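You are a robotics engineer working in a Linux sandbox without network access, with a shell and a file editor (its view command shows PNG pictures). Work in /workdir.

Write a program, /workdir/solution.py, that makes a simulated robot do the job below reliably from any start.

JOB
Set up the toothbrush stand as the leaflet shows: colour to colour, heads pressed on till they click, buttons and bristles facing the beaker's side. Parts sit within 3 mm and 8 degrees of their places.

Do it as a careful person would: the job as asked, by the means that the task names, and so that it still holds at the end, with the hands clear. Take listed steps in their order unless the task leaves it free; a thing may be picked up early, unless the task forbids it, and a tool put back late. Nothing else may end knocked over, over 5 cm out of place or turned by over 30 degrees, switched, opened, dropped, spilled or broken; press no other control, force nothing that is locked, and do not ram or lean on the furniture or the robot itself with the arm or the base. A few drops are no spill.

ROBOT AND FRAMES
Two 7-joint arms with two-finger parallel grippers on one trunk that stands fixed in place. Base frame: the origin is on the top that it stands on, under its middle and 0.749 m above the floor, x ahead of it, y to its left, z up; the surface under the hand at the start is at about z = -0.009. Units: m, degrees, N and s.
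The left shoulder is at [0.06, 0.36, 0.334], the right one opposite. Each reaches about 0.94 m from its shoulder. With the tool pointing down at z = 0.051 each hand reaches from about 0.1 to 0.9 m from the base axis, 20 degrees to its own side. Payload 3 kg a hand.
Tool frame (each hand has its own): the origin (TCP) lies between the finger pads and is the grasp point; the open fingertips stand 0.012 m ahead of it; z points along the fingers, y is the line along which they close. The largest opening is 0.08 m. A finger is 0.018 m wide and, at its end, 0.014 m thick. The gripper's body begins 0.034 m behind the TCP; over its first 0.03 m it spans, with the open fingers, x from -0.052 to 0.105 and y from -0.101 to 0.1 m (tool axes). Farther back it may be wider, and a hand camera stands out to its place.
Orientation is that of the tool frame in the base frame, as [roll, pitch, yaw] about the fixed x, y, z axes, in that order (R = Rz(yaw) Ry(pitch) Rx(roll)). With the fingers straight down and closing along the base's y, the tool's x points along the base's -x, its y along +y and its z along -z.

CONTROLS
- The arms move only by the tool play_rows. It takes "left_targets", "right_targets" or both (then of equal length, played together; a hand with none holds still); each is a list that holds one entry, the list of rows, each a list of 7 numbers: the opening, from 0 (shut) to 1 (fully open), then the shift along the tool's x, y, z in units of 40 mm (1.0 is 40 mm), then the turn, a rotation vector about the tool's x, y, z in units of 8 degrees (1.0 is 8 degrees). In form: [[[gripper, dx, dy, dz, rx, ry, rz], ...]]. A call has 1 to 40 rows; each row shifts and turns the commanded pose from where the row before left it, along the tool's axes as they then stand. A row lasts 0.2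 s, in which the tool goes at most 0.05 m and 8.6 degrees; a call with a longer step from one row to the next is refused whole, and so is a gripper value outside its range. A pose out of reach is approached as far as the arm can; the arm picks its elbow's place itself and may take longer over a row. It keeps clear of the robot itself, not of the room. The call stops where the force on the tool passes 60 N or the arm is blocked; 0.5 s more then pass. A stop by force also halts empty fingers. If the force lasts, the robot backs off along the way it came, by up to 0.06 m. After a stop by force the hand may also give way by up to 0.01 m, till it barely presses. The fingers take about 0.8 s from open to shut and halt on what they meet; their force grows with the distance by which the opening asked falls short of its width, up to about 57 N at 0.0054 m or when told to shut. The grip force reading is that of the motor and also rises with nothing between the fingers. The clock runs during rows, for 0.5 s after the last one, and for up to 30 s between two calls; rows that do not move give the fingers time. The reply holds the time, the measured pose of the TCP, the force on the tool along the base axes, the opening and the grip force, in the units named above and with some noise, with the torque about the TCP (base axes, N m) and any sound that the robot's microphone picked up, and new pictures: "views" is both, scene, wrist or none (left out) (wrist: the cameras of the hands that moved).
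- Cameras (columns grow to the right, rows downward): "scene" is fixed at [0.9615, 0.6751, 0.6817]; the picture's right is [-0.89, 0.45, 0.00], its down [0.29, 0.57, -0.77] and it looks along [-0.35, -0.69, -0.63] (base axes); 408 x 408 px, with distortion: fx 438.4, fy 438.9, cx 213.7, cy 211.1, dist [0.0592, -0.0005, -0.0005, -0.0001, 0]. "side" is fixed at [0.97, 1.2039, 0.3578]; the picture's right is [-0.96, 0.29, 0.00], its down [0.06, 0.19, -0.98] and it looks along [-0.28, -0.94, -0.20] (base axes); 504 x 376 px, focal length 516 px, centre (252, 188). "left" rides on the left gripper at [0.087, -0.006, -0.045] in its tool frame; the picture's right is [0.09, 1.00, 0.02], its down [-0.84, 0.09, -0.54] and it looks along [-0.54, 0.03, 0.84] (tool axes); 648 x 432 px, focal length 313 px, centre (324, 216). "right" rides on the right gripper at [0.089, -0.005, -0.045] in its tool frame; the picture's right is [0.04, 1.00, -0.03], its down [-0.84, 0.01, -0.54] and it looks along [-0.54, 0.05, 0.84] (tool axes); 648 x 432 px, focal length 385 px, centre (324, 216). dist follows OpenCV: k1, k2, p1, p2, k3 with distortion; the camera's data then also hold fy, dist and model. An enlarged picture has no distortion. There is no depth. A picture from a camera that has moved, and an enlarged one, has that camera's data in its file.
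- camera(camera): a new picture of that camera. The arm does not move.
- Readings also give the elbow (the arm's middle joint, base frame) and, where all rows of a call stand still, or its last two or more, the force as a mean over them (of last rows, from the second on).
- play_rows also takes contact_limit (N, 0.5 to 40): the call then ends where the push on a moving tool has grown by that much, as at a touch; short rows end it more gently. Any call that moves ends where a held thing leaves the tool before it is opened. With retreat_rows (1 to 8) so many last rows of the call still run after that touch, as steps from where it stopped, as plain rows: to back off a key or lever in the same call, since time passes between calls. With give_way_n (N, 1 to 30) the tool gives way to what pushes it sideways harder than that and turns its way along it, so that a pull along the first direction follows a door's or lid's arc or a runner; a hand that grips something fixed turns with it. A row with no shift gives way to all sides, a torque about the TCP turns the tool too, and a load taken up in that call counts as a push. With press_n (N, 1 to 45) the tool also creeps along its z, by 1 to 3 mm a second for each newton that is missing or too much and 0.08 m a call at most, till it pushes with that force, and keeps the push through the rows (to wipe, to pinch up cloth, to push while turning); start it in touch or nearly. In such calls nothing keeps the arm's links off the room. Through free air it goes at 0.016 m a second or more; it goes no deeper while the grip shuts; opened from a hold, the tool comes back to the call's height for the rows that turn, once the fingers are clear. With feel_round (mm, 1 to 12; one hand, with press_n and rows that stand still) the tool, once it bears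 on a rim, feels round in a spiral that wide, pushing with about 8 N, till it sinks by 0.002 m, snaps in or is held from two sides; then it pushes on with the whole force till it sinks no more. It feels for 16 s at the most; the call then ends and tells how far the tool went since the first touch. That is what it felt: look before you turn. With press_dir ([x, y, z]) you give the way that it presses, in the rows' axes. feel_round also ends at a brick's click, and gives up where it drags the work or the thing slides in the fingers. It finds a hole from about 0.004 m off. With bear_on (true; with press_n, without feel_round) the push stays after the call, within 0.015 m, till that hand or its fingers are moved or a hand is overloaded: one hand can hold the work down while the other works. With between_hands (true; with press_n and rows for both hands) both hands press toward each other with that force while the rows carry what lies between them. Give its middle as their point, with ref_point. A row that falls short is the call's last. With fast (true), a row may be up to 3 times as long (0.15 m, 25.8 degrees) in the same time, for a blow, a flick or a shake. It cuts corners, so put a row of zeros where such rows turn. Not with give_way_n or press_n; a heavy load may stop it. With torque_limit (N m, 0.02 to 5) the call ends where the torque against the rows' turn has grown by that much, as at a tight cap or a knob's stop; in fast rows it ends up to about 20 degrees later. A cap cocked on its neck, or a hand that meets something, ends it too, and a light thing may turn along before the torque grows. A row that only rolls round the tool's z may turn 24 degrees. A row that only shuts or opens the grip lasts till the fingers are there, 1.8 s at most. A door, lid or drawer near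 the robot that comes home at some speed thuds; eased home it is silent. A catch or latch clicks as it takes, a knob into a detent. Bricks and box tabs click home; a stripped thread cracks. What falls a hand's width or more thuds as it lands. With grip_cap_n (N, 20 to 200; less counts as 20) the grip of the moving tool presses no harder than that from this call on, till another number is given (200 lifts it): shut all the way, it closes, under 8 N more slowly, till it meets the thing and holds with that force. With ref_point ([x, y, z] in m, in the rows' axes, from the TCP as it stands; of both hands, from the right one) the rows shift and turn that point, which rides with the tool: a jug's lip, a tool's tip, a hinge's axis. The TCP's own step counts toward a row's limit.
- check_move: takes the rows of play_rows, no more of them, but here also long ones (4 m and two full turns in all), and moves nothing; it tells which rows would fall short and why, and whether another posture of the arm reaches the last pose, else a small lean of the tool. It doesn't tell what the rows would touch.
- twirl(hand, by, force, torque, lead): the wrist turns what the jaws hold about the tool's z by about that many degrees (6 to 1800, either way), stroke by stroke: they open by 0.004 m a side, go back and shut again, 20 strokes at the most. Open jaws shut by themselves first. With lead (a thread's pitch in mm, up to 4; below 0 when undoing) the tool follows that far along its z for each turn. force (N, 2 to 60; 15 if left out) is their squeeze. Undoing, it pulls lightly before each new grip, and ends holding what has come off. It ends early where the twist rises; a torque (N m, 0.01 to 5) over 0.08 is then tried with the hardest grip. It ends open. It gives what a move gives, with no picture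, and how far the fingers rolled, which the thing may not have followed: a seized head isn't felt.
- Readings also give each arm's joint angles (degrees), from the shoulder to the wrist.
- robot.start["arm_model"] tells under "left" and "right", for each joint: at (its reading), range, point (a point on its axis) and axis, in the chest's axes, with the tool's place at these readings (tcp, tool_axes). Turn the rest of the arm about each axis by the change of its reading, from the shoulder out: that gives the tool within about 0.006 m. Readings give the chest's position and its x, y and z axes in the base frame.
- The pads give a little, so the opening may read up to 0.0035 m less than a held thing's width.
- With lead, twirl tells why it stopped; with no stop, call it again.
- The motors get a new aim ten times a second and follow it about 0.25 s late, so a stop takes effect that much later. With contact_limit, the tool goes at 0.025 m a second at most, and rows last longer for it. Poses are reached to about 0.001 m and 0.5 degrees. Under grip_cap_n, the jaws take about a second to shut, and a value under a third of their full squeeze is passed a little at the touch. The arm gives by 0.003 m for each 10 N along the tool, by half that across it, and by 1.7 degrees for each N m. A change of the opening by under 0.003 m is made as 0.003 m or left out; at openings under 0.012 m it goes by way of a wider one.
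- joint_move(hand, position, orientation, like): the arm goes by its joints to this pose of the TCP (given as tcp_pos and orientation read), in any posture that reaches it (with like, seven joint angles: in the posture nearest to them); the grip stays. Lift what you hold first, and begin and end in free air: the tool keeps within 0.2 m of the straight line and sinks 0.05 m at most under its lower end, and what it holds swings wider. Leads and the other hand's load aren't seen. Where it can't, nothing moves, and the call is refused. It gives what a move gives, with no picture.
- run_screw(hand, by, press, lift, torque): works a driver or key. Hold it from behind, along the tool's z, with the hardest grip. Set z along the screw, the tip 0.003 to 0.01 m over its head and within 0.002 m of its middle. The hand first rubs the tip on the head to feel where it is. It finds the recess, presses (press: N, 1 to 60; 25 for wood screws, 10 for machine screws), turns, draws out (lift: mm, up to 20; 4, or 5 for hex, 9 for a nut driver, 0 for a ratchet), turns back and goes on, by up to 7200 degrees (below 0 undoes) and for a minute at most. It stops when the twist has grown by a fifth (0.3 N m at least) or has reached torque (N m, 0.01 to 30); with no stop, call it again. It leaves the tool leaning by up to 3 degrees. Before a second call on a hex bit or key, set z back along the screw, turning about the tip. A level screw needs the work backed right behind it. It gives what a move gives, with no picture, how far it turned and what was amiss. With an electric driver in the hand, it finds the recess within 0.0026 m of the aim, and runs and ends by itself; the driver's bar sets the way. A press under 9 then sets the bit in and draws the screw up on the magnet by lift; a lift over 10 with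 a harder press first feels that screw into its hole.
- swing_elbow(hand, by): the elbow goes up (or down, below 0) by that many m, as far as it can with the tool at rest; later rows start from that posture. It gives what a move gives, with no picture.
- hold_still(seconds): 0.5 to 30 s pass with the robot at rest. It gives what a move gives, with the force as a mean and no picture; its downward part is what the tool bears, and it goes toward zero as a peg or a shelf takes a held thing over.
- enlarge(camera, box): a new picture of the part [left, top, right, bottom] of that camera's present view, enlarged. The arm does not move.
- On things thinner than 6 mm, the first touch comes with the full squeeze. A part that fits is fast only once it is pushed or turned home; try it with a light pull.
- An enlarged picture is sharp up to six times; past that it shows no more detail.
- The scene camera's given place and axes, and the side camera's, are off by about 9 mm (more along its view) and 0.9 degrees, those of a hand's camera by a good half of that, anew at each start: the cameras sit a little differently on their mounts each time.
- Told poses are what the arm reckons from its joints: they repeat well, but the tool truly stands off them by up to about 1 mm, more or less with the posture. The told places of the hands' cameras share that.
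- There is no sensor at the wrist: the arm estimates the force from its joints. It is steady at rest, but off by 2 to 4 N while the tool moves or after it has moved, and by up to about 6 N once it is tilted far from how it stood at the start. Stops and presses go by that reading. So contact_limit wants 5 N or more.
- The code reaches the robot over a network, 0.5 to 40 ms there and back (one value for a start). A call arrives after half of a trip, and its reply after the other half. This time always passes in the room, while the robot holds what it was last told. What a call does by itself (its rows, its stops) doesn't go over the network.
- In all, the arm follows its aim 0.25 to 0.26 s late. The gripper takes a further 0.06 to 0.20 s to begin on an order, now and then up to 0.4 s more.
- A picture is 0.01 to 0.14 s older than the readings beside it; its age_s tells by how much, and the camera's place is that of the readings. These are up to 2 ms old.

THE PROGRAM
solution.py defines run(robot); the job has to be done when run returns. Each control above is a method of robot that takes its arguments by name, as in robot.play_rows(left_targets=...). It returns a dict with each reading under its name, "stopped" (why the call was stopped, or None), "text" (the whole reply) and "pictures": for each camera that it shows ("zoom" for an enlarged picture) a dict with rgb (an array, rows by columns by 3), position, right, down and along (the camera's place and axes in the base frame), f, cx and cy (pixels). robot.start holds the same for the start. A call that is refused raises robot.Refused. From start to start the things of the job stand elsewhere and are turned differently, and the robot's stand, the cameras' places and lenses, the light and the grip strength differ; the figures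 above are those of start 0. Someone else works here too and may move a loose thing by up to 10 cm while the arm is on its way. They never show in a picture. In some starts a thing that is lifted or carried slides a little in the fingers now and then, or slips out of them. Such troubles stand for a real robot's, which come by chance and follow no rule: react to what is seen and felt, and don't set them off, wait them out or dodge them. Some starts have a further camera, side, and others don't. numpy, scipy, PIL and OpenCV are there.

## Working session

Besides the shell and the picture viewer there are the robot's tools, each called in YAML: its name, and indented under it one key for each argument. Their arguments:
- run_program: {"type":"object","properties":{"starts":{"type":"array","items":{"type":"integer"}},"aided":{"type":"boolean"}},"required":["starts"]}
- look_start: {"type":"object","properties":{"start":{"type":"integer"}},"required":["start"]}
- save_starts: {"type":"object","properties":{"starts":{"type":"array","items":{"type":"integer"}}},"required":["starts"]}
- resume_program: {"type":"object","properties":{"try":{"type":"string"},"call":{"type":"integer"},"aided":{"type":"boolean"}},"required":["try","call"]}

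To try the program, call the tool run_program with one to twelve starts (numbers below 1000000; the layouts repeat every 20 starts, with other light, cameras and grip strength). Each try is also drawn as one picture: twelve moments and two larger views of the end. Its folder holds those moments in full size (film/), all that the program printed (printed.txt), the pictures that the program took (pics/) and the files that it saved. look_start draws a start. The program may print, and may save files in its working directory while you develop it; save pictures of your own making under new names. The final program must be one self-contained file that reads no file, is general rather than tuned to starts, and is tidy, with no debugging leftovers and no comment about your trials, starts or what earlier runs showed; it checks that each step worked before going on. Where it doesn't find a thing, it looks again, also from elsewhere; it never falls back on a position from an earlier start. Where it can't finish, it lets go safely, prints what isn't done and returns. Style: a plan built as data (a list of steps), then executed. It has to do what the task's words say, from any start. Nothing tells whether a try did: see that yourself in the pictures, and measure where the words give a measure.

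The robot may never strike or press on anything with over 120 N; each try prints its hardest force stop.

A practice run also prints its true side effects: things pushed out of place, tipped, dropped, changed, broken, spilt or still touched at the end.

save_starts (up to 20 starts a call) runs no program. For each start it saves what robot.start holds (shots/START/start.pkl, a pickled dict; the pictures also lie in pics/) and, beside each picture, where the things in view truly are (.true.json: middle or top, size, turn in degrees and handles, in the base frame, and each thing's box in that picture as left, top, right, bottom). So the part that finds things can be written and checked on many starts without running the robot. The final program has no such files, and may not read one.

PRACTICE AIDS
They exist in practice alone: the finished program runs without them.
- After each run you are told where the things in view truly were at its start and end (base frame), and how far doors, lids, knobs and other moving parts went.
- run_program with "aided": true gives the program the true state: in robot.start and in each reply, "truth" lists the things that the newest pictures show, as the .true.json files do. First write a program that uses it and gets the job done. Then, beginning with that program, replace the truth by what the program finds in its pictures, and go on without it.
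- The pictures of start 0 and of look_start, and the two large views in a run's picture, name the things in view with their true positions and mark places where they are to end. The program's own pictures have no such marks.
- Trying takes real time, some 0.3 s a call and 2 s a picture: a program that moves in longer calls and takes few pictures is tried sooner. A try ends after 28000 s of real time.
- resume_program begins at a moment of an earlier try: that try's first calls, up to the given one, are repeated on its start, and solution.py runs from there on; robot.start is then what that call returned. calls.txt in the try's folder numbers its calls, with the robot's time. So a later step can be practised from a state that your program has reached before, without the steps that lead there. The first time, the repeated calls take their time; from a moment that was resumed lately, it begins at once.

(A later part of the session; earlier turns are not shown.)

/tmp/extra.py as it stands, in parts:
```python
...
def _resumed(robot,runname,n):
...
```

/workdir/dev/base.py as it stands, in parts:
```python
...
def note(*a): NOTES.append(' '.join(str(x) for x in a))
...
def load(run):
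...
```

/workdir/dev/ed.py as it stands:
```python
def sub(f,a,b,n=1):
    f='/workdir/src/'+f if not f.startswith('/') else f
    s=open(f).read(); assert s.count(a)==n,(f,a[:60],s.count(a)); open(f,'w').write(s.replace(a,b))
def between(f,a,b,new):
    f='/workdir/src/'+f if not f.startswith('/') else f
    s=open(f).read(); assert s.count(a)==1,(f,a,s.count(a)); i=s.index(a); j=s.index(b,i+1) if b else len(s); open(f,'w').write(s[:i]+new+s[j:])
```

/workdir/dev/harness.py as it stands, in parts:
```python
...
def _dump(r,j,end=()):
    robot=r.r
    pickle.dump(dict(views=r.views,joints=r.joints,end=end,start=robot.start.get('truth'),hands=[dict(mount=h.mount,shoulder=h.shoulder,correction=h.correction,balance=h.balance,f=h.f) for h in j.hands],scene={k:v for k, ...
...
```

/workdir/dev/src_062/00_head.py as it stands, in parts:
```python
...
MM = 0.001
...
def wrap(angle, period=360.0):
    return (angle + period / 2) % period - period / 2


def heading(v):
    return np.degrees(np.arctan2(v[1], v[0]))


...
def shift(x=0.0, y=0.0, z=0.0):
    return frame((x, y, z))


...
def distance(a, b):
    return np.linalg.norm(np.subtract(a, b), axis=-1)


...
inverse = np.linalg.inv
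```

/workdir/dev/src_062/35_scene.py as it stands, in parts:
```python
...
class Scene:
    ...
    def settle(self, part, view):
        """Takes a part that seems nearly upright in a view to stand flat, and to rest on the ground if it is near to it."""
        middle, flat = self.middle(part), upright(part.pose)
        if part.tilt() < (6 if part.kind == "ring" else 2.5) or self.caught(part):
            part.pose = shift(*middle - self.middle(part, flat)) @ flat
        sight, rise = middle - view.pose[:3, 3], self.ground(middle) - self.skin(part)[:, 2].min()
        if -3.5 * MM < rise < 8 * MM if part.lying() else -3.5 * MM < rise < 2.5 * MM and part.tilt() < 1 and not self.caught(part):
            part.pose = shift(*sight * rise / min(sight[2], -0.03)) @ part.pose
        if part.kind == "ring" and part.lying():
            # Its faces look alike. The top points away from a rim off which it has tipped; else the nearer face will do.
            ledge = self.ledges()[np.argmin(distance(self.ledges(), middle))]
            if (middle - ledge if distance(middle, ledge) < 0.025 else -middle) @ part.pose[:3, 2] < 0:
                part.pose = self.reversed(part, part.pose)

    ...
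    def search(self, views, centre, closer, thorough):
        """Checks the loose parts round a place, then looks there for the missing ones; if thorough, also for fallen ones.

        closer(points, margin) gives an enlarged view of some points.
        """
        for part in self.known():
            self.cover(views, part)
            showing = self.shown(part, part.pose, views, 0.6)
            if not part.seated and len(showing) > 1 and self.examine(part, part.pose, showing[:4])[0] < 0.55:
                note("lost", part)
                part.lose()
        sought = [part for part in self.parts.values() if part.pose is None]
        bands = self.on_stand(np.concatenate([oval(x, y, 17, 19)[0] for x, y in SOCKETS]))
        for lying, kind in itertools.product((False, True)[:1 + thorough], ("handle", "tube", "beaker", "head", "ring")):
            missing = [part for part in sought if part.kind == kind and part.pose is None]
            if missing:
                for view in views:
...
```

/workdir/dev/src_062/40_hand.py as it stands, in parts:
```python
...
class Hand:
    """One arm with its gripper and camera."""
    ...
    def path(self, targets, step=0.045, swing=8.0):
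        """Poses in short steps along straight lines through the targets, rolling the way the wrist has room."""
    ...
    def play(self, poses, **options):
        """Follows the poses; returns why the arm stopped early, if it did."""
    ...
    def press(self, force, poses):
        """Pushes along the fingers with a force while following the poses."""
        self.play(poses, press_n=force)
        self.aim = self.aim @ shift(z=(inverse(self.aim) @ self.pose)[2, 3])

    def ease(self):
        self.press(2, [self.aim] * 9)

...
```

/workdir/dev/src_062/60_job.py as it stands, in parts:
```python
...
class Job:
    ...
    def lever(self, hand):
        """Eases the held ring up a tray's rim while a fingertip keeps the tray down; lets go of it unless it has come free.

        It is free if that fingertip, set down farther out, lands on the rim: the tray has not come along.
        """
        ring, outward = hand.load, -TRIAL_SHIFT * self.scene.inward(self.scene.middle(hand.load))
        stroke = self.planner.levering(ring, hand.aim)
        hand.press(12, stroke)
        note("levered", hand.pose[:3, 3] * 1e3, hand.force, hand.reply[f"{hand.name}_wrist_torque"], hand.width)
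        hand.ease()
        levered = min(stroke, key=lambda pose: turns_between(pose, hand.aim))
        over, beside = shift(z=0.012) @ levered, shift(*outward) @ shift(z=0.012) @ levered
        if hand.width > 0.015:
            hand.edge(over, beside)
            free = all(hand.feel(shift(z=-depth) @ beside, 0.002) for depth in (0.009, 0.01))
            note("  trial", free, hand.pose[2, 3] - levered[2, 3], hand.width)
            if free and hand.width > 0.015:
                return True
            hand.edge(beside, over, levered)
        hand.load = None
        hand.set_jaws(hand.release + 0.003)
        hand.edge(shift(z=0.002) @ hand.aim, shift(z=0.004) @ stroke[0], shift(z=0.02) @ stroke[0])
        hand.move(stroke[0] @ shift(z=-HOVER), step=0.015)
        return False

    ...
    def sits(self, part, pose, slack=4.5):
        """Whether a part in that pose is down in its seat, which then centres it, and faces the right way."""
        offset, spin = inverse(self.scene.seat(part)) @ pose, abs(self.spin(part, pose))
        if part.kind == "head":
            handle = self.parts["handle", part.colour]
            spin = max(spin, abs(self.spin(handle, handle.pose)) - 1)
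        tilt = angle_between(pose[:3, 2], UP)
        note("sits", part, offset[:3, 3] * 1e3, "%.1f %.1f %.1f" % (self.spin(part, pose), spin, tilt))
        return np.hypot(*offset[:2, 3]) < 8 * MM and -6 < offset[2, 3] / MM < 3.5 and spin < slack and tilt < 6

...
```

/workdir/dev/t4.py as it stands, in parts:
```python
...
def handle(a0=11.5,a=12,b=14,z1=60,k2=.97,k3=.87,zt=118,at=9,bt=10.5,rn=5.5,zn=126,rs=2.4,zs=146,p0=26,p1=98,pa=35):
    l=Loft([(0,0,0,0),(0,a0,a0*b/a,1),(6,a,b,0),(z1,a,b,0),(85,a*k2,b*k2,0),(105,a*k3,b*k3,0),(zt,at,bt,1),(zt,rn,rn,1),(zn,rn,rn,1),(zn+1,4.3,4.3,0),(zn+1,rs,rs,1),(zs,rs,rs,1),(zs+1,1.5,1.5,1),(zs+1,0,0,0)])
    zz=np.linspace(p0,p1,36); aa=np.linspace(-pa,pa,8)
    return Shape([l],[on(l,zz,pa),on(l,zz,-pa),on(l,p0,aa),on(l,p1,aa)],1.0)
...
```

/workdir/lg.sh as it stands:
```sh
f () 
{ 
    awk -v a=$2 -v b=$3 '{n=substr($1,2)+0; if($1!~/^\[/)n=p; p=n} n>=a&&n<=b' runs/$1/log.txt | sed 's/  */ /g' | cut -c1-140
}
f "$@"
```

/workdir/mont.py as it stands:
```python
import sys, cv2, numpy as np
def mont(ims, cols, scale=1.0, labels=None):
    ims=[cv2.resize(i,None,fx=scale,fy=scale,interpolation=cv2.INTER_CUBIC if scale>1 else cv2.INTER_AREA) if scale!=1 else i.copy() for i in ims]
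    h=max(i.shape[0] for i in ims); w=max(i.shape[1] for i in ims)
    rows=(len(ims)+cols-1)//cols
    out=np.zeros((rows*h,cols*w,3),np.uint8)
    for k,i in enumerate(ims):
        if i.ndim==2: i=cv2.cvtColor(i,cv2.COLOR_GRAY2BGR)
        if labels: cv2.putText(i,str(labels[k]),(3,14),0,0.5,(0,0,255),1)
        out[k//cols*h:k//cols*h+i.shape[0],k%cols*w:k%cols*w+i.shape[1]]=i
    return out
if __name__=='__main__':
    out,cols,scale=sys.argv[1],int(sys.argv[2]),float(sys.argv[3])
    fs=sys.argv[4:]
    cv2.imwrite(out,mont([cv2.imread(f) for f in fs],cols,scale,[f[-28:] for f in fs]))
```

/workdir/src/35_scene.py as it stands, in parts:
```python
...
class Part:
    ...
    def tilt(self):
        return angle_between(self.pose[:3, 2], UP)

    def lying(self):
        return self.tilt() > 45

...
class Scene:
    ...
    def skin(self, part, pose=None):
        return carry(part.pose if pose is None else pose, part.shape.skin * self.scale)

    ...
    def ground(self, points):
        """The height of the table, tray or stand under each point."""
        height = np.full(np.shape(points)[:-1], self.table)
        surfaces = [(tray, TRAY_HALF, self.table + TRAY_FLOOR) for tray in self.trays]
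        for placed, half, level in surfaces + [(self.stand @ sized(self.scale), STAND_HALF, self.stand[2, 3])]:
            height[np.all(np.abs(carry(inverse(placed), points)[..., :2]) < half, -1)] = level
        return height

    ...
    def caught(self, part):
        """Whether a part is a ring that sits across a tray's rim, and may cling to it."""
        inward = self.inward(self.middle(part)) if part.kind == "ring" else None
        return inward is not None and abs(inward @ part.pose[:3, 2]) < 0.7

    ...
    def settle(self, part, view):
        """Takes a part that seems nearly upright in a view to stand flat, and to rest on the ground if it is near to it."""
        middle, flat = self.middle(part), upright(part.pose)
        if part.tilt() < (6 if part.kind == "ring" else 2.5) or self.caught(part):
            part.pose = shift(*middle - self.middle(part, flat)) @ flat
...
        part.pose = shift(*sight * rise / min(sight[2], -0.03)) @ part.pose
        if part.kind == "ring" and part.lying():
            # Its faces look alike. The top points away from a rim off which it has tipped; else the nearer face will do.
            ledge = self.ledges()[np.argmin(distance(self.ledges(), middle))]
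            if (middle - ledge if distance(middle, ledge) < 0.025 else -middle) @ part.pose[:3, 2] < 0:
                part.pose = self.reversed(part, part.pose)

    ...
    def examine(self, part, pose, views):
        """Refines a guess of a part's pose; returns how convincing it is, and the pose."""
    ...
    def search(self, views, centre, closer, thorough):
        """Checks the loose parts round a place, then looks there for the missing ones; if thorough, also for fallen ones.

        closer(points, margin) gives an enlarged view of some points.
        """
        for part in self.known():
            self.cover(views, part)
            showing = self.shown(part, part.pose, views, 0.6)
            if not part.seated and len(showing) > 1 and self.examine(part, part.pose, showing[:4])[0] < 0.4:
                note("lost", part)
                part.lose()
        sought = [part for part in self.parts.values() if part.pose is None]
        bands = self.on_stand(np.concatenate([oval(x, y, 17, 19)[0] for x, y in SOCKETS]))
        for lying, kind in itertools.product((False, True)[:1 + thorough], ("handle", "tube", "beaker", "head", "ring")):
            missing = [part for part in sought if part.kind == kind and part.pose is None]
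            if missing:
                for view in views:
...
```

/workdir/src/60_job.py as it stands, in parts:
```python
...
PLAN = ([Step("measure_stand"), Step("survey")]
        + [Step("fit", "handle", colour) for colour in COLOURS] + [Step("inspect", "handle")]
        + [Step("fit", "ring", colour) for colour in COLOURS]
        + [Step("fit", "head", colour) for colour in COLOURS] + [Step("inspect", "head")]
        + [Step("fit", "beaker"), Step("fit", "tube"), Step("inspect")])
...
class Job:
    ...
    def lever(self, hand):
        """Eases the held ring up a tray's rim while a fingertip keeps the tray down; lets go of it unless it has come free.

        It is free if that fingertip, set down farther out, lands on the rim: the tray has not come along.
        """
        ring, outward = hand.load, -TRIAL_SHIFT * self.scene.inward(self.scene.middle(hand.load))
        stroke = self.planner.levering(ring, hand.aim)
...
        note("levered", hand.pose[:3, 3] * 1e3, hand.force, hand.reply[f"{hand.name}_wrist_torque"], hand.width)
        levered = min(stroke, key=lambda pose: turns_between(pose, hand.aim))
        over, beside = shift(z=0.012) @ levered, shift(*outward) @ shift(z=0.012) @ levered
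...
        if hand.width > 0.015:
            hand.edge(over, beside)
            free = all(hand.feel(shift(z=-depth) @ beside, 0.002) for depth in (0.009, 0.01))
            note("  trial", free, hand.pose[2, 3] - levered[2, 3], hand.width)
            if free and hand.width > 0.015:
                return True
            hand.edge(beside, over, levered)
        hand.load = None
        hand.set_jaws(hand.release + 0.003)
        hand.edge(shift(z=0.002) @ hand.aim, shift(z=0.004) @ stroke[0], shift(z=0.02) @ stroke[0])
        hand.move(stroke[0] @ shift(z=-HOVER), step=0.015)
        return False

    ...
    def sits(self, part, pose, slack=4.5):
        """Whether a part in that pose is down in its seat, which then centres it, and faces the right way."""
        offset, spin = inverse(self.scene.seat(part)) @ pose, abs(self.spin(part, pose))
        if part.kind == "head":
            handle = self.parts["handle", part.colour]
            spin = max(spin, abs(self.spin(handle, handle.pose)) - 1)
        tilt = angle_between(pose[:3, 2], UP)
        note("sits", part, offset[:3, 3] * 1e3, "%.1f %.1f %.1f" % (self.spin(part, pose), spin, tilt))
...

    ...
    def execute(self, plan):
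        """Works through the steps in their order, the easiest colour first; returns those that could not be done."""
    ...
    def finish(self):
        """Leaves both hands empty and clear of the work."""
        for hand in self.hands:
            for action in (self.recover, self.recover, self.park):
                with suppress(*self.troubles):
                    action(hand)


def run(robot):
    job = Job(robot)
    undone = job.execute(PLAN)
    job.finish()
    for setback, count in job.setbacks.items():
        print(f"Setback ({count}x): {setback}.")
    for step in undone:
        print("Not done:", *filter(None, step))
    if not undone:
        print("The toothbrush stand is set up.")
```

View /tmp/o.png

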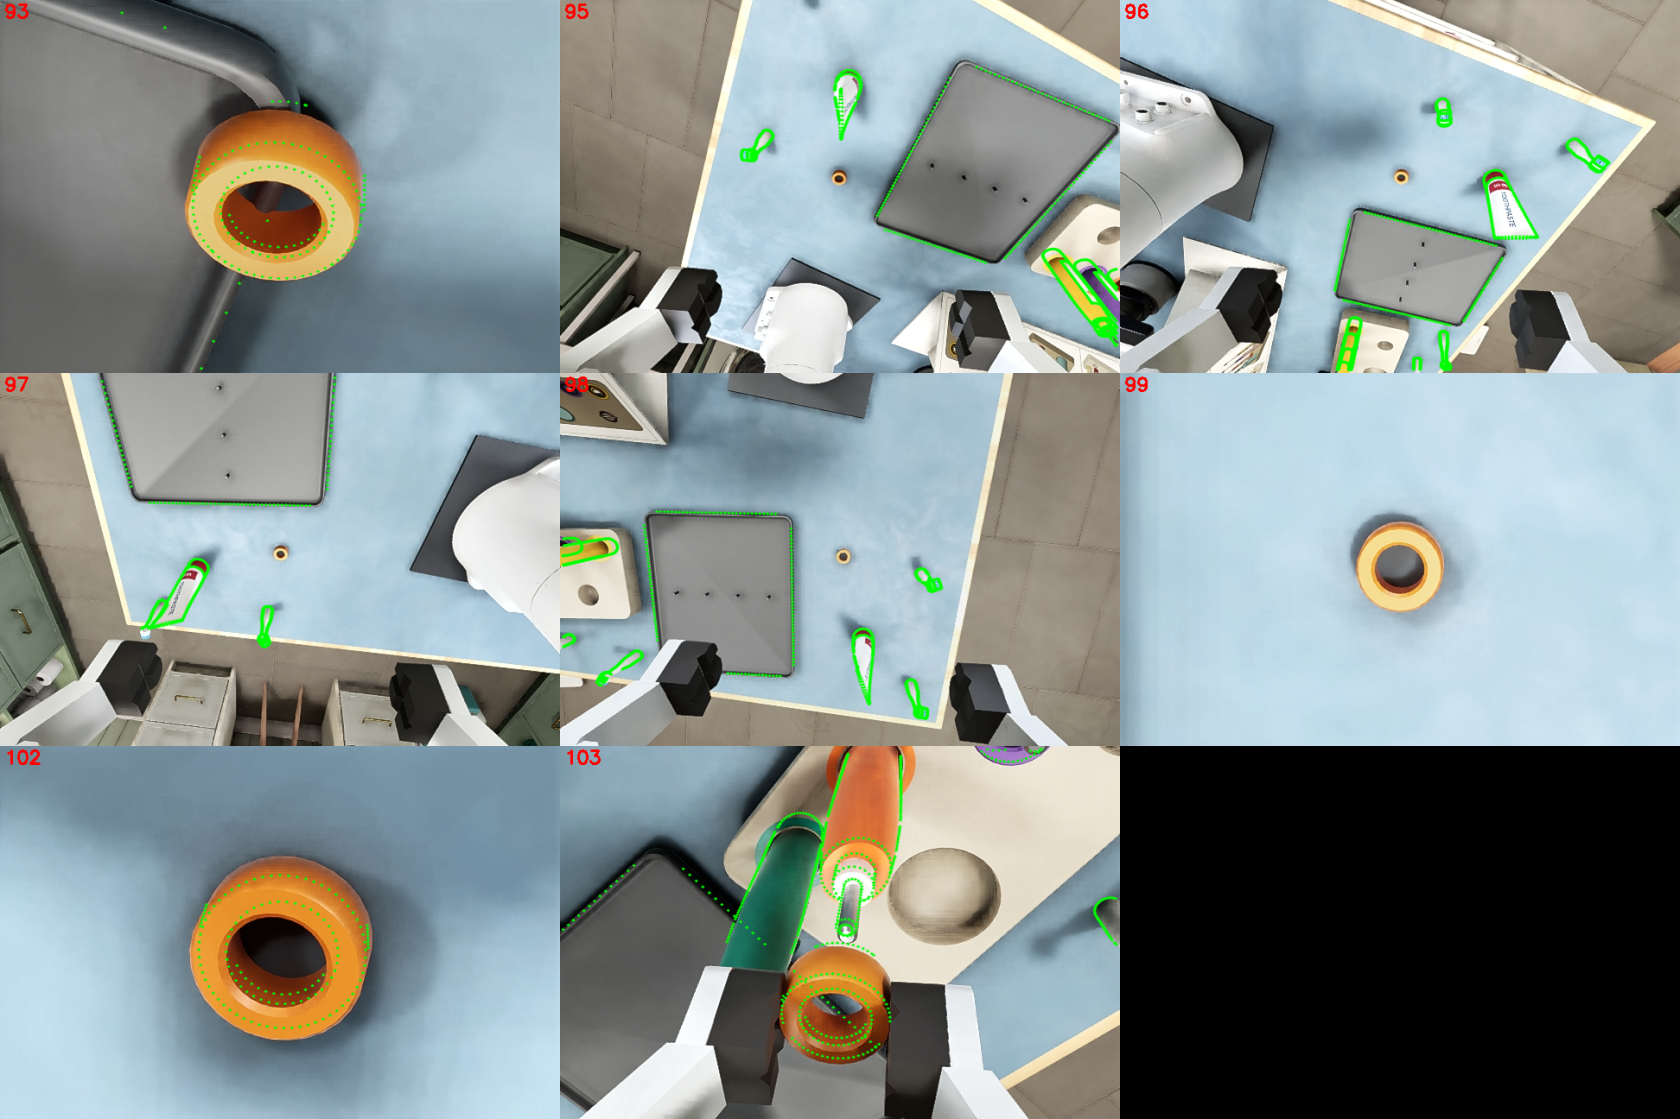

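```bash
cd /workdir && python3 - <<'E'
exec(open('/workdir/dev/ed.py').read())
sub('35_scene.py','self.examine(part, part.pose, showing[:4])[0] < 0.55','self.examine(part, part.pose, showing[:4])[0] < 0.4')
between('35_scene.py','''        sight, rise = middle - view.pose[:3, 3]''','''        if part.kind == "ring" and part.lying():''','''        sight, lowest = middle - view.pose[:3, 3], self.skin(part)[:, 2].min()
        rise = self.ground(middle) - lowest
        resting = rise < 8 * MM if part.lying() else rise < 2.5 * MM and part.tilt() < 1 and not self.caught(part)
        rise = rise if resting and rise > -3.5 * MM else max(self.table - lowest, 0)
        part.pose = shift(*sight * rise / min(sight[2], -0.03)) @ part.pose
''')
sub('60_job.py','''        return np.hypot(*offset[:2, 3]) < 8 * MM and -6 < offset[2, 3] / MM < 3.5 and spin < slack and tilt < 6''',
'''        down = -6 < offset[2, 3] / MM < (5.5 if part.kind == "ring" else 3.5)
        return down and np.hypot(*offset[:2, 3]) < 8 * MM and spin < slack and tilt < 6''')
sub('60_job.py','''        hand.press(12, stroke)
        note("levered", hand.pose[:3, 3] * 1e3, hand.force, hand.reply[f"{hand.name}_wrist_torque"], hand.width)
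        hand.ease()
''','''        hand.play([shift(z=-min(row / 2, 3.5) * MM) @ pose for row, pose in enumerate(stroke)])
        note("levered", hand.pose[:3, 3] * 1e3, hand.force, hand.reply[f"{hand.name}_wrist_torque"], hand.width)
''')
sub('60_job.py','''        over, beside = shift(z=0.012) @ levered, shift(*outward) @ shift(z=0.012) @ levered
''','''        over, beside = shift(z=0.012) @ levered, shift(*outward) @ shift(z=0.012) @ levered
        hand.play(hand.path([levered], 0.0005))
''')
open('dev/x_lever2.py','w').write('''
def run(robot):
    r,j=_resumed(robot,0,0)
    old=Hand.read
    def read(s,rep):
        old(s,rep)
        if s.load and s.pose[2,3]<.03: note('   f',s.pose[:3,3]*1e3,s.force,rep[s.name+'_wrist_torque'],s.width)
    Hand.read=read
    try: print(j.execute([s for s in PLAN if s.action=='fit' and s.kind=='ring'])); j.finish()
    except _Abort: pass
    _dump(r,j); print(j.setbacks)
_MAXP=45
''')
E
python3 dev/mkres.py 062_start333 81 dev/x_lever2.py; grep -n "def lever" -A32 src/60_job.py | head -40
```

```text
267:    def lever(self, hand):
268-        """Eases the held ring up a tray's rim while a fingertip keeps the tray down; lets go of it unless it has come free.
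269-
270-        It is free if that fingertip, set down farther out, lands on the rim: the tray has not come along.
271-        """
272-        ring, outward = hand.load, -TRIAL_SHIFT * self.scene.inward(self.scene.middle(hand.load))
273-        stroke = self.planner.levering(ring, hand.aim)
274-        hand.play([shift(z=-min(row / 2, 3.5) * MM) @ pose for row, pose in enumerate(stroke)])
275-        note("levered", hand.pose[:3, 3] * 1e3, hand.force, hand.reply[f"{hand.name}_wrist_torque"], hand.width)
276-        levered = min(stroke, key=lambda pose: turns_between(pose, hand.aim))
277-        over, beside = shift(z=0.012) @ levered, shift(*outward) @ shift(z=0.012) @ levered
278-        hand.play(hand.path([levered], 0.0005))
279-        if hand.width > 0.015:
280-            hand.edge(over, beside)
281-            free = all(hand.feel(shift(z=-depth) @ beside, 0.002) for depth in (0.009, 0.01))
282-            note("  trial", free, hand.pose[2, 3] - levered[2, 3], hand.width)
283-            if free and hand.width > 0.015:
284-                return True
285-            hand.edge(beside, over, levered)
286-        hand.load = None
287-        hand.set_jaws(hand.release + 0.003)
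288-        hand.edge(shift(z=0.002) @ hand.aim, shift(z=0.004) @ stroke[0], shift(z=0.02) @ stroke[0])
289-        hand.move(stroke[0] @ shift(z=-HOVER), step=0.015)
290-        return False
291-
292-    def let_go(self, hand):
293-        hand.load.pose, hand.load = hand.pose @ hand.held, None
294-        hand.set_jaws(hand.release)
295-        hand.move(*[hand.aim @ shift(z=-z) for z in (0.003, 0.007, 0.012, 0.02, HOVER)], step=0.015)
296-
297-    def look_in_hand(self, hand, *framed, shaken=False):
298-        """Measures how the part sits in the fingers, in which a shaken one may have swung; returns the view."""
299-        part, pads = hand.load, hand.pose @ shift(z=0.005)
```

resume_program:
  try: "062_start333"
  call: 426
  aided: true

```text
start 333: the program ran to its end; ended at 861 s after 120 calls; force stops 0; side effects: none; picture: runs/063_start333/film.png
truly, at the start (base frame, m): toothbrush stand middle [0.471, 0.031, 0.01], turned 103.0 degrees; toothbrush handle middle [0.532, -0.158, 0.075], turned 60.0 degrees; marker ring middle [0.507, 0.299, 0.004], turned -46.0 degrees; toothbrush handle middle [0.429, -0.278, 0.075], turned -93.0 degrees; marker ring middle [0.566, 0.418, 0.005], turned 10.0 degrees; toothbrush handle middle [0.465, -0.173, 0.075], turned -155.0 degrees; marker ring middle [0.542, 0.376, 0.004], turned 70.0 degrees; toothbrush handle middle [0.542, -0.263, 0.075], turned -129.0 degrees; marker ring middle [0.405, 0.445, 0.0], turned -38.0 degrees; rinsing beaker middle [0.612, -0.282, 0.038], turned 113.0 degrees; travel toothpaste middle [0.465, 0.451, 0.059], turned 7.0 degrees; brush head middle [0.463, 0.24, 0.035], turned 87.0 degrees; brush head middle [0.445, 0.275, 0.035], turned 141.0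 degrees; brush head middle [0.477, 0.312, 0.035], turned 73.0 degrees; brush head middle [0.446, 0.353, 0.035], turned 157.0 degrees; brush head tray middle [0.458, 0.298, 0.003], turned 100.0 degrees
truly, at the end (base frame, m): toothbrush stand middle [0.471, 0.031, 0.01], turned 103.0 degrees; toothbrush handle middle [0.45, -0.064, 0.079], turned 103.0 degrees; marker ring middle [0.45, -0.064, 0.129], turned -121.0 degrees; toothbrush handle middle [0.437, -0.007, 0.079], turned 102.0 degrees; marker ring middle [0.438, -0.007, 0.129], turned -44.0 degrees; toothbrush handle middle [0.424, 0.052, 0.079], turned 103.0 degrees; marker ring middle [0.424, 0.051, 0.129], turned 42.0 degrees; toothbrush handle middle [0.412, 0.109, 0.079], turned 102.0 degrees; marker ring middle [0.413, 0.109, 0.129], turned -154.0 degrees; rinsing beaker middle [0.612, -0.282, 0.038], turned 113.0 degrees; travel toothpaste middle [0.469, 0.52, 0.059], turned 31.0 degrees; brush head middle [0.591, 0.041, 0.031], turned 61.0 degrees; brush head middle [0.529, 0.613, 0.031], turned 180.0 degrees; brush head middle [0.591, 0.16, 0.031], turned 60.0 degrees; brush head middle [0.349, 0.581, 0.031], turned -150.0 degrees
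truly, parts that move: pink gift box right inner wall turns from 90 (shut) to 0 (open) degrees: 0 at the start, 0 to 0 on the way, 0 at the end; pink gift box front wall turns from 90 (shut) to 0 (open) degrees: -0 at the start, -0 to -0 on the way, -0 at the end
[]
Counter()
```

```bash
cd /workdir && grep -v unwind runs/063_start333/log.txt | cut -c1-170 | head -90
```

```text
[1 p1] TEXT taken
[2 p2] STEP fit ring orange 0 621.7 621.7
[2 p2] sits ring (orange) [ 221.3  386.1 -122.8] 0.0 0.0 0.0
[3 p2] setting aside ring (orange)
[10 p3] TEXT 4.00 times; it has an f, cx and cy of its own
[10 p3] look ring (orange) 0.97 1.36 [-0.2 -0.8 -0.2] [ 0.8  0.4 -0. ]
[11 p3] pick ring (orange) left 2.5 [567.3 417.3  15.2] lean 0 turn 120 open 27.8
[14 p3] stopped stopped in row 5 (left hand): the force on the tool changed by as much as was asked; the commanded pose now lies on the row's line, as far along as the to
[15 p3] gripped 18.9 of 20.8 0.0 
[16 p3]    f [567.2 416.8  12.6] [-2.3 -0.3  8.9] [-0.42, 1.08, -0.08] 0.0191
[17 p3]    f [567.4 416.3  13.4] [-2.7  0.1  8.1] [-0.61, 1.24, -0.1] 0.0191
[18 p3]    f [567.2 416.2  14. ] [-0.4 -1.6 11.4] [-0.68, 1.22, -0.08] 0.0192
[19 p3]    f [567.1 416.4  14.7] [-3.   0.  12.9] [-0.68, 0.96, -0.13] 0.0195
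[19 p3] levered [567.1 416.4  14.7] [-3.   0.  12.9] [-0.68, 0.96, -0.13] 0.0195
[20 p3]    f [567.1 416.5  14.9] [-1.  -0.9  5.9] [-0.53, 0.84, -0.08] 0.0195
[21 p3]    f [579.8 419.6  24.7] [-1.1 -1.   0.3] [-0.31, 0.42, -0.15] 0.0194
[22 p3]    f [579.4 419.9  15.7] [-0.4  0.6  2.2] [-0.37, 0.74, -0.03] 0.0195
[22 p3]   trial False 0.0003712482875773016 0.0195
[23 p3]    f [567.2 417.1  15.5] [-2.6  2.   6.5] [-0.42, 0.46, -0.18] 0.0196
[26 p3] resync [0.1 3.  3.2] [ 0.   0.2 -0.2] [-11.7  22.4   4.6 134.1  -4.9  23.7 -64.3]
[30 p4]       TRUTH moved marker ring [0.566, 0.418, 0.005] 10.0 -> [0.565, 0.417, 0.008] 10.0 4
[30 p4]       TRUTH moved brush head tray [0.458, 0.298, 0.003] 100.0 -> [0.455, 0.299, 0.003] 100.0 0
[43 p7] tray 0.97 [456.3 298.5   5.7]
[43 p7] tray 0.22 [718.6 315.5   5.7]
[43 p7] follow stand 0.82 [ 0.4  0.3 -0. ] [-0.   0.  -0.1]
[43 p7]   ring (orange) 1.21 0.90 [565.7 416.9   3.5] 1.0
[44 p8]      closer 0.88 [566.1 416.7   4.6] 1.0
[44 p8] STEP fit ring orange 0.5 712.3 621.7
[44 p8] sits ring (orange) [ 219.5  384.7 -119.6] 0.0 0.0 0.0
[46 p8] setting aside ring (orange)
[49 p9] look ring (orange) 0.96 1.36 [-0.4 -0.2 -0.5] [ 4.2  1.1 -0. ]
[50 p9] pick ring (orange) left 2.5 [565.8 415.9  18. ] lean 0 turn 119 open 27.8
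[54 p9] gripped 19.1 of 20.8 0.0 
[55 p9]    f [565.2 415.7  12.5] [-2.8  1.7  9. ] [-0.52, 0.67, -0.06] 0.0194
[56 p9]    f [566.7 415.5  14.4] [-1.9  2.1  9.9] [-0.29, 0.16, -0.15] 0.0192
[57 p9]    f [566.8 415.5  14.6] [-4.3 -0.4 14.4] [-0.23, 0.2, -0.16] 0.0192
[58 p9]    f [566.9 415.3  15.3] [-2.8  1.  12.9] [-0.31, 0.31, -0.19] 0.0192
[58 p9] levered [566.9 415.3  15.3] [-2.8  1.  12.9] [-0.31, 0.31, -0.19] 0.0192
[59 p9]    f [566.8 415.3  15.6] [1.  0.  7.8] [-0.27, 0.25, -0.14] 0.0192
[60 p9]    f [578.1 418.1  23.8] [-0.7  0.4 -3. ] [-0.13, -0.07, -0.27] 0.0191
[61 p9]    f [578.1 417.8  17. ] [0.5 1.6 2. ] [-0.39, 0.73, -0.2] 0.0191
[62 p9]    f [577.8 417.2  17.9] [-1.6  1.8  0.8] [-0.28, -0.07, -0.31] 0.019
[62 p9]   trial False 0.002671248287577293 0.019
[63 p9]    f [564.7 414.8  16.9] [-2.6 -0.4  5.9] [-0.06, 0.12, -0.06] 0.019
[69 p10]       TRUTH moved marker ring [0.565, 0.417, 0.008] 10.0 -> [0.562, 0.416, 0.004] 6.0 0
[69 p10]       TRUTH moved brush head tray [0.455, 0.299, 0.003] 100.0 -> [0.462, 0.302, 0.003] 99.0 0
[80 p13] tray 0.98 [463.2 301.8   5.7]
[80 p13] follow stand 0.84 [ 0.6  0.6 -0. ] [-0.  0. -0.]
[80 p13]   ring (orange) 1.29 0.96 [562.9 415.4  -0.3] 1.0
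[81 p14]      closer 0.93 [562.7 415.7   1.1] 1.0
[81 p14] STEP fit ring orange 1.0 800.7 621.7
[81 p14] sits ring (orange) [ 216.3  384.4 -124.3] 0.0 0.0 0.0
[87 p15] look ring (orange) 0.99 1.36 [-0.4  0.5 -0.5] [ 3.1  0.3 -0. ]
[88 p15] pick ring (orange) left 0.1 [567.5 371.8  39.6] lean 42 turn 172 open 80.0
[94 p16]       TRUTH moved marker ring [0.562, 0.416, 0.004] 6.0 -> [0.552, 0.397, 0.004] 2.0 0
[94 p16] look ring (orange) 1.00 1.36 [2.1 2.9 0.5] [ 1.   0.6 -0. ]
[94 p16] STEP fit ring orange 1.5 822.8 621.7
[94 p16] sits ring (orange) [ 202.1  368.3 -124.3] 0.0 0.0 0.0
[100 p17] look ring (orange) 0.96 1.36 [ 0.1 -0.5  0.5] [-2.2 -0.8  0. ]
[101 p17] pick ring (orange) left 6.7 [552.8 396.3  17. ] lean 35 turn -140 open 24.4
[104 p17] gripped 19.6 of 20.9 0.0 
[110 p18] in hand 0.95 [-0.5 -0.  -0.3] [-0.3  2.7 -0. ] w 19.6
[110 p18]   handle 0.76 [ 0.3 -0.2  0.3]
[112 p18]   lowered [0.4 0.3 0.4] [0.9 1.4 2.3] 29.5
[115 p19] look ring (orange) 1.00 0.91 [ 0.3 -0.   2.4] [ 0.2 -0.1  0.3]
[115 p19] sits ring (orange) [0.7 0.2 2.8] 0.0 0.0 0.2
```

```bash
cd /workdir && for d in runs/062_*; do echo $d; grep -h "lowered\|stage" $d/log.txt | grep -B1 stage | grep -v "^--" | sed 's/\[[0-9]* p[0-9]*\] *//' | awk '/lowered/{printf "\n  %s", $0} /stage/{printf " | %s", $0}' | sed 's/\] \[.*\] /] /'; echo; done; bash lg.sh 062_start322 105 195 | grep -v unwind | cut -c1-140
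```

```text
runs/062_start322

  lowered [ 0.9 -0.1  7. ] 21.3 | stage 20 -0.1
  lowered [-0.   0.  12.5] 21.3 | stage 20 5.3 | stage 33 -0.5
  lowered [ 0.8 -0.2 11.9] 21.3 | stage 20 0.4
  lowered [ 0.4  0.2 12.4] 21.3 | stage 20 5.3 | stage 33 -0.7
runs/062_start325

  lowered [ 0.5 -0.4 14.4] 19.6 | stage 20 5.4 | stage 33 4.2 | stage 45 -0.6
  lowered [ 0.  -0.9 14.8] 19.6 | stage 20 6.8 | stage 33 1.3
  lowered [ 0.4  0.1 13.5] 19.6 | stage 20 5.9 | stage 33 0.2
  lowered [ 0.5 -0.1 12.7] 19.6 | stage 20 5.7 | stage 33 -0.2
runs/062_start328

  lowered [ 0.3 -0.1  4.2] 18.5 | stage 20 -0.7
  lowered [0.4 0.3 3.8] 18.5 | stage 20 0.7
  lowered [0.5 0.3 4.4] 18.5 | stage 20 0.6
  lowered [0.3 0.4 2.8] 18.5 | stage 20 -0.3
runs/062_start329

  lowered [ 0.1 -0.7 12.7] 18.8 | stage 20 5.5 | stage 33 1.0
  lowered [ 0.7 -0.3 11.2] 18.8 | stage 20 4.6 | stage 33 -0.7
  lowered [-0.  -0.3 11.4] 18.8 | stage 20 4.2 | stage 33 -1.1
  lowered [ 0.3 -0.3 12.3] 18.8 | stage 20 4.4 | stage 33 -0.8
runs/062_start333

  lowered [ 0.2 -0.5 13.2] 20.0 | stage 20 1.2
  lowered [-0.2 -0.5  5.7] 20.0 | stage 20 -0.5
  lowered [ 0.4 -0.4 12.1] 20.0 | stage 20 0.5
  lowered [ 0.3 -0.3  5.6] 20.0 | stage 20 0.0
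runs/062_start337

  lowered [ 0.7 -0.2 12.1] 18.7 | stage 20 5.6 | stage 33 0.5
  lowered [ 1.4 -0.6 12.6] 18.7 | stage 20 5.5 | stage 33 0.6
  lowered [ 0.6 -0.4 12. ] 18.7 | stage 20 3.6 | stage 33 3.3 | stage 45 0.1
  lowered [ 0.8 -0.7 12.3] 18.7 | stage 20 5.8 | stage 33 0.6
[108 p31] panel 0.0 0.00
[108 p31] look handle (teal) 0.87 0.62 [-0.2 -1.3 1.3] [-0. 0. -0.4]
[109 p31] pick handle (teal) right 0.7 [ 616.3 -334.5 124.7] lean 0 turn -0 open 32.7
[112 p31] gripped 24.9 of 24.9 0.0 
[116 p32] TRUTH in hand [0.3 0. 1.7] yaw -4 tilt 0
[116 p32] panel 0.0 0.00
[116 p32] in hand 0.84 [0.8 0.3 1.6] [-0.2 -0.1 5.7] w 24.1
[116 p32] stand 0.95 [0.6 0.4 0. ]
[118 p32] lowered [1.3 0.2 0.4] [ 0. -0.8 -1.7] 21.4
[121 p33] panel 0.0 0.00
[121 p33] look handle (teal) 0.80 0.72 [-2.8 -0.1 0.8] [ 0.2 0.7 -0.4]
[121 p33] sits handle (teal) [-1.4 0.4 1.2] -0.2 0.2 0.8
[121 p33] STEP fit handle orange 0 145.8 171.2
[121 p33] sits handle (orange) [ 19.7 -232.5 -5.2] -26.0 26.0 0.0
[125 p34] panel 0.0 0.00
[125 p34] look handle (orange) 0.85 0.69 [ 1. -0.1 2.4] [0.1 0.1 1.9]
[126 p34] pick handle (orange) right 1.7 [ 574.7 -252.6 124.7] lean 0 turn -0 open 32.7
[129 p34] gripped 24.8 of 24.9 0.0 
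[133 p35] TRUTH in hand [0.1 0.3 2.2] yaw -2 tilt 0
[133 p35] panel 0.0 0.00
[133 p35] in hand 0.90 [ 0.8 -0. 1.4] [0.1 0.1 2.6] w 24.1
[133 p35] stand 0.94 [-0. 0.4 -0. ]
[135 p35] lowered [ 0. -0.1 0.6] [-0.4 -1.2 -2.4] 21.4
[138 p36] panel 0.0 0.00
[138 p36] look handle (orange) 0.84 0.67 [-0.1 -0.2 0.9] [ 0.1 0. -0. ]
[138 p36] sits handle (orange) [-0. -0.3 1.5] -0.1 0.1 0.1
[138 p36] STEP fit handle purple 0 145.8 193.8
[138 p36] sits handle (purple) [ -29.3 -270.6 -5.2] 99.3 99.3 0.0
[142 p37] panel 0.0 0.00
[142 p37] look handle (purple) 0.94 1.06 [ 0.3 -0.8 2.6] [-0.1 -0.2 -1.4]
[143 p37] pick handle (purple) right 2.2 [ 523.5 -233.1 124.7] lean 0 turn 180 open 32.7
[146 p37] gripped 25.0 of 24.9 0.0 
[150 p38] TRUTH in hand [-0.2 0.2 1.7] yaw 5 tilt 0
[150 p38] panel -85.0 0.00
[150 p38] in hand 0.84 [-0.2 0. 1.1] [-0. 0.1 -1.2] w 24.6
[150 p38] stand 1.00 [-0.1 -0.3 -0. ]
[152 p38] lowered [ 0.5 -0.1 -0.1] [ 0.6 -0.3 -1.9] 21.4
[155 p39] panel -85.0 0.00
[155 p39] look handle (purple) 0.87 1.17 [-1.6 -0.1 0.1] [0. 0.4 1.7]
[155 p39] sits handle (purple) [-1.1 -0.1 0. ] 1.7 1.7 0.4
[155 p39] STEP fit handle yellow 0 145.8 219.0
[155 p39] sits handle (yellow) [ -42.5 -484.2 -5.2] 65.1 65.1 0.0
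[159 p40] panel 0.0 0.00
[159 p40] look handle (yellow) 0.91 1.27 [-0.8 -2.5 2.2] [ 0. 0.1 -2.1]
[160 p40] pick handle (yellow) right 1.8 [ 526.8 -386.6 124.7] lean 0 turn 180 open 32.7
[163 p40] gripped 24.8 of 24.9 0.0 
[169 p41] TRUTH in hand [-0.5 0.2 1.2] yaw 5 tilt 0
[169 p41] panel 0.0 0.00
[169 p41] in hand 0.89 [-0.4 0.1 0.5] [ 0.2 0.1 -1.5] w 24.1
[169 p41] stand 0.99 [ 0.1 -0.1 0. ]
[171 p41] lowered [0.9 0. 0.8] [-0.4 -0.9 -2.5] 21.4
[174 p42] panel 0.0 0.00
[174 p42] look handle (yellow) 0.86 1.05 [-1.7 -0.2 -0.5] [0.1 0.4 2.5]
[174 p42] sits handle (yellow) [-0.8 0. 0.2] 2.8 2.8 0.4
[174 p42] STEP inspect handle None 0 145.8 247.8
[188 p44] follow stand 0.99 [-0.2 -0.4 0. ] [0. 0. 0.]
[188 p44] panel 5.0 0.03
[188 p44] look handle (teal) 0.83 0.89 [ 1.1 -0.6 -0.3] [-0.1 -0.9 0.1]
[188 p44] sits handle (teal) [-0.4 -0.4 1. ] -0.2 0.2 0.2
[188 p44] panel 0.0 0.00
[188 p44] look handle (orange) 0.84 0.95 [-1.5 -1. -0.8] [-0.2 -0. -0.5]
[188 p44] sits handle (orange) [-1.6 -0.7 0.7] -0.7 0.7 0.1
[188 p44] panel 0.0 0.00
[188 p44] look handle (purple) 0.82 1.15 [-1.2 0.3 -0.6] [ 0.2 -0.3 0.4]
[188 p44] sits handle (purple) [-2.3 0.4 -0.6] 2.1 2.1 0.2
[188 p44] panel 0.0 0.00
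[188 p44] look handle (yellow) 0.83 1.23 [ 0.1 -0.5 -0.7] [-0.2 -0.6 1.7]
[188 p44] sits handle (yellow) [-0.8 -0.5 -0.5] 4.4 4.4 0.3
[188 p44] STEP fit ring orange 0 270.0 257.4
[188 p44] sits ring (orange) [ 164.4 431. -137.7] 0.0 0.0 0.0
```

```bash
cd /workdir && grep -h JUDGE runs/0[4-6]*/log.txt | sed 's/.*JUDGE//' | tr '\n' ' '; cat > /tmp/y.py <<'E'
exec(open('dev/base.py').read())
import re
rows=[]
for d in sorted(glob.glob('runs/0[4-6]*_start*')):
    if not os.path.exists(d+'/data.pkl') or not os.path.exists(d+'/log.txt'): continue
    D=pickle.load(open(d+'/data.pkl','rb')); L=open(d+'/log.txt').read()
    m=re.search(r'STEP inspect handle.*?STEP',L,re.S)
    if not m: continue
    for s in re.finditer(r'p(\d+)\] sits handle \((\w+)\) \[.*?\] ([-\d.]+)',m[0]):
        v=[v for v in D['views'] if v['n']==int(s[1])][0]
        if not v['truth']: continue
        p=v['parts']['handle',s[2]][0]
        st=[t for t in v['truth'] if t['name']=='toothbrush stand']
        if not st: continue
        t=min([t for t in v['truth'] if t['name']=='toothbrush handle'],key=lambda t:distance(p[:2,3],np.array(t['centre'][:2])))
        rows.append((wrap(t['yaw']-st[0]['yaw']),float(s[3]),wrap(heading((inverse(v['stand'])@p)[:3,0]))))
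a=np.array(rows); print(len(a),'true',np.percentile(abs(a[:,0]),(50,90,99,100)),'meas err',np.percentile(abs(a[:,0]-a[:,1]),(50,90,99,100)),'meas',np.percentile(abs(a[:,1]),(50,90,95,99,100)))
print(a[np.abs(a).max(1)>3])
E
python3 /tmp/y.py
```

```text
 [2. 2.] []  [1.3 5. ] []  [460.6   1. ] ['ring (orange) [ 128.   424.9 -123.5] y0 t0', 'head (orange) [ 12.5 -57.5   0.1] y0 t0']  [2.1 1. ] []  [448.3  90. ] ['ring (orange) [ 134.   409.9 -122.5] y0 t90', 'head (orange) [-12.5  56.6   0.1] y4 t0']  [2. 7.] ['head (teal) [ 1.1 -0.5 -0.3] y7 t0']  [ 1.7 18. ] ['handle (teal) [ 0.5 -0.3 -0.9] y8 t0', 'handle (orange) [ 0.4  0.5 -0.9] y18 t0', 'handle (yellow) [ 0.2  1.  -0.9] y12 t0']  [353.6 131. ] ['head (teal) [-2.7 -4.1 14.2] y131 t6', 'head (orange) [ -1.6 -64.2  14.2] y131 t6', 'head (purple) [  -0.6 -124.4   14.2] y131 t6', 'head (yellow) [   0.5 -184.5   14.2] y131 t6', 'beaker [  45.8 -239.4  -13.2] y0 t0', 'tube [-53.1 349.3 -12.7] y11 t0']  [2.1 5. ] []  [ 1. 17.] ['handle (purple) [-0.5  0.5 -0.4] y17 t0', 'handle (yellow) [ 0.5  0.1 -0.4] y9 t0']  [ 1.7 17. ] ['handle (teal) [-1.3  0.4  0.4] y17 t0', 'handle (orange) [-1.  -0.1  0.4] y15 t0', 'handle (yellow) [-0.5  0.9  0.4] y12 t0']  [427.8  90. ] ['handle (orange) [ 0.7 -0.3 -0.1] y16 t0', 'handle (purple) [-0.2  0.2 -0.1] y9 t0', 'handle (yellow) [ 47.9  14.6 -44.1] y16 t90', 'ring (yellow) [  78.9 -164.4 -115.3] y0 t180', 'head (yellow) [  2.4 -60.4   0.2] y1 t0', 'beaker [ 1.6 -0.5 30.6] y0 t1', 'tube [-33.2 426.4 -12. ] y27 t0']  [2. 5.] []  [ 1.7 42. ] ['head (yellow) [-0.2 -1.4 -0.8] y42 t0']  [2.9 2. ] []  [1.7 7. ] ['head (orange) [ 0.8  1.1 -0.3] y7 t0']  [2.2 4. ] []  [1.7 1. ] []  [432.7 172. ] ['handle (teal) [ -16.8 -194.6   -4.4] y8 t0', 'handle (orange) [  38.2 -258.1   -4.4] y133 t0', 'handle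 (purple) [ -39.8 -391.7   -4.4] y22 t0', 'handle (yellow) [  68.2 -427.3   -4.4] y172 t0', 'ring (teal) [ -65.8  336.4 -121.1] y0 t0', 'ring (orange) [ 155.2  263.9 -125.1] y0 t0', 'ring (purple) [ 144.2  378.3 -125.1] y0 t0', 'ring (yellow) [ -80.8  272.7 -121.1] y0 t0', 'head (teal) [ -24.3  265.3 -130.6] y80 t0', 'head (orange) [ -21.3  207.8 -130.6] y80 t0', 'head (purple) [ -18.3  150.2 -130.6] y80 t0', 'head (yellow) [ -15.3   92.7 -130.6] y80 t0', 'beaker [  68.2 -257.   -13. ] y0 t0', 'tube [-20.8 288.9  -7.7] y49 t0']  [525.1  87. ] ['handle (teal) [  99.  -237.6   -4.3] y24 t0', 'handle (orange) [  95.4 -193.4   -4.3] y30 t0', 'handle (purple) [  89.7 -352.2   -4.3] y23 t0', 'handle (yellow) [  98.  -288.9   -4.3] y76 t0', 'ring (teal) [ -15.   509.4 -126.8] y0 t0', 'ring (orange) [ -18.6  405.6 -122.8] y0 t0', 'ring (purple) [ 171.7  412.8 -126.8] y0 t0', 'ring (yellow) [ 271.   233.1 -122.8] y0 t0', 'head (teal) [  49.7  306.6 -132. ] y40 t0', 'head (orange) [  79.   255.8 -132. ] y40 t0', 'head (purple) [ 108.4  205.1 -132. ] y40 t0', 'head (yellow) [ 137.7  154.3 -132. ] y40 t0', 'beaker [ 131.4 -209.4  -12.5] y0 t0', 'tube [115.1 144.1  -7.5] y87 t0']  [438.1 173. ] ['handle (teal) [203.3 -63.9  -3.7] y4 t0', 'handle (orange) [ 259.9 -195.9   -3.7] y55 t0', 'handle (purple) [ 229.5 -313.9   -3.7] y173 t0', 'handle (yellow) [ 218.2 -272.9   -3.7] y133 t0', 'ring (teal) [ -45.7  418.1 -117. ] y0 t0', 'ring (orange) [-227.1  268.1 -113. ] y0 t0', 'ring (purple) [ -87.5  413.1 -117. ] y0 t0', 'ring (yellow) [ -43.8  198.1 -113. ] y0 t0', 'head (teal) [ -92.9  274.3 -121.8] y22 t0', 'head (orange) [ -65.3  228.3 -121.8] y22 t0', 'head (purple) [ -37.7  182.3 -121.8] y22 t0', 'head (yellow) [ -10.   136.4 -121.8] y22 t0', 'beaker [211.6 -72.3 -11.2] y0 t0', 'tube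 [-171.2   52.7   -7.6] y77 t0']  [1.9 6. ] []  [219.4  88. ] ['handle (teal) [0.  0.4 0.7] y30 t0', 'handle (purple) [-0.3 -0.2  0.7] y7 t0', 'head (teal) [ 0.7 -0.4 -0. ] y14 t0', 'beaker [  70.4 -207.4  -12.5] y0 t0', 'tube [105.1  30.1 -11.5] y88 t0']  [1.5 6. ] []  [1.3 1. ] []  [302.5  88. ] ['beaker [ -96.  -285.8  -24.2] y0 t88']  [382.1  50. ] ['ring (teal) [ -28.5  277.2 -116.9] y0 t0', 'ring (orange) [ 155.   329.1 -116.9] y0 t0', 'ring (purple) [ -43.5  245.  -116.9] y0 t0', 'ring (yellow) [ 117.1  291.  -119.9] y0 t0', 'head (teal) [  63.1  229.5 -125.8] y25 t0', 'head (orange) [  51.6  175.4 -125.8] y25 t0', 'head (purple) [  40.1  121.3 -125.8] y25 t0', 'head (yellow) [  28.7   67.3 -125.8] y25 t0', 'beaker [  66.5 -338.   -12. ] y0 t0', 'tube [-76.5 151.9  -7.8] y50 t0']  [59.9  0. ] ['head (yellow) [ -3.4 -59.8  -0.6] y0 t0']  [1.7 1. ] []  [968.3  83. ] ['tube [ 387.5  380.3 -801.8] y35 t97']  [2. 2.] []  [1.5 1. ] []  [1.5 2. ] []  [1.6 4. ] []  [1.4 1. ] []  [1.9 1. ] []  [1.8 3. ] []  [1.5 1. ] []  [1.6 1. ] [] 212 true [1.   2.   4.89 9.  ] meas err [0.7 2.  3.2 3.3] meas [1.   2.7  3.24 4.96 8.6 ]
[[ 1.    3.3   1.12]
 [ 1.    3.3   1.12]
 [-3.   -4.6  -1.22]
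 [-3.   -4.6  -1.22]
 [ 9.    8.6   1.21]
 [ 9.    8.6   1.21]
 [ 1.    1.1   3.25]
 [ 1.    1.1   3.25]
 [ 1.   -0.3   4.48]
 [ 1.   -0.3   4.48]
 [ 4.    0.9   3.5 ]
 [ 4.    0.9   3.5 ]
 [ 4.    1.2  -0.51]
 [ 4.    1.2  -0.51]
 [ 0.   -3.2   0.6 ]
 [ 0.   -3.2   0.6 ]
 [ 5.    5.    1.89]
 [ 2.    3.3  -0.3 ]
 [-2.   -3.4  -0.73]
 [ 4.    2.1   1.69]
 [ 4.    4.4   2.76]
 [-3.   -4.4  -1.72]]
```

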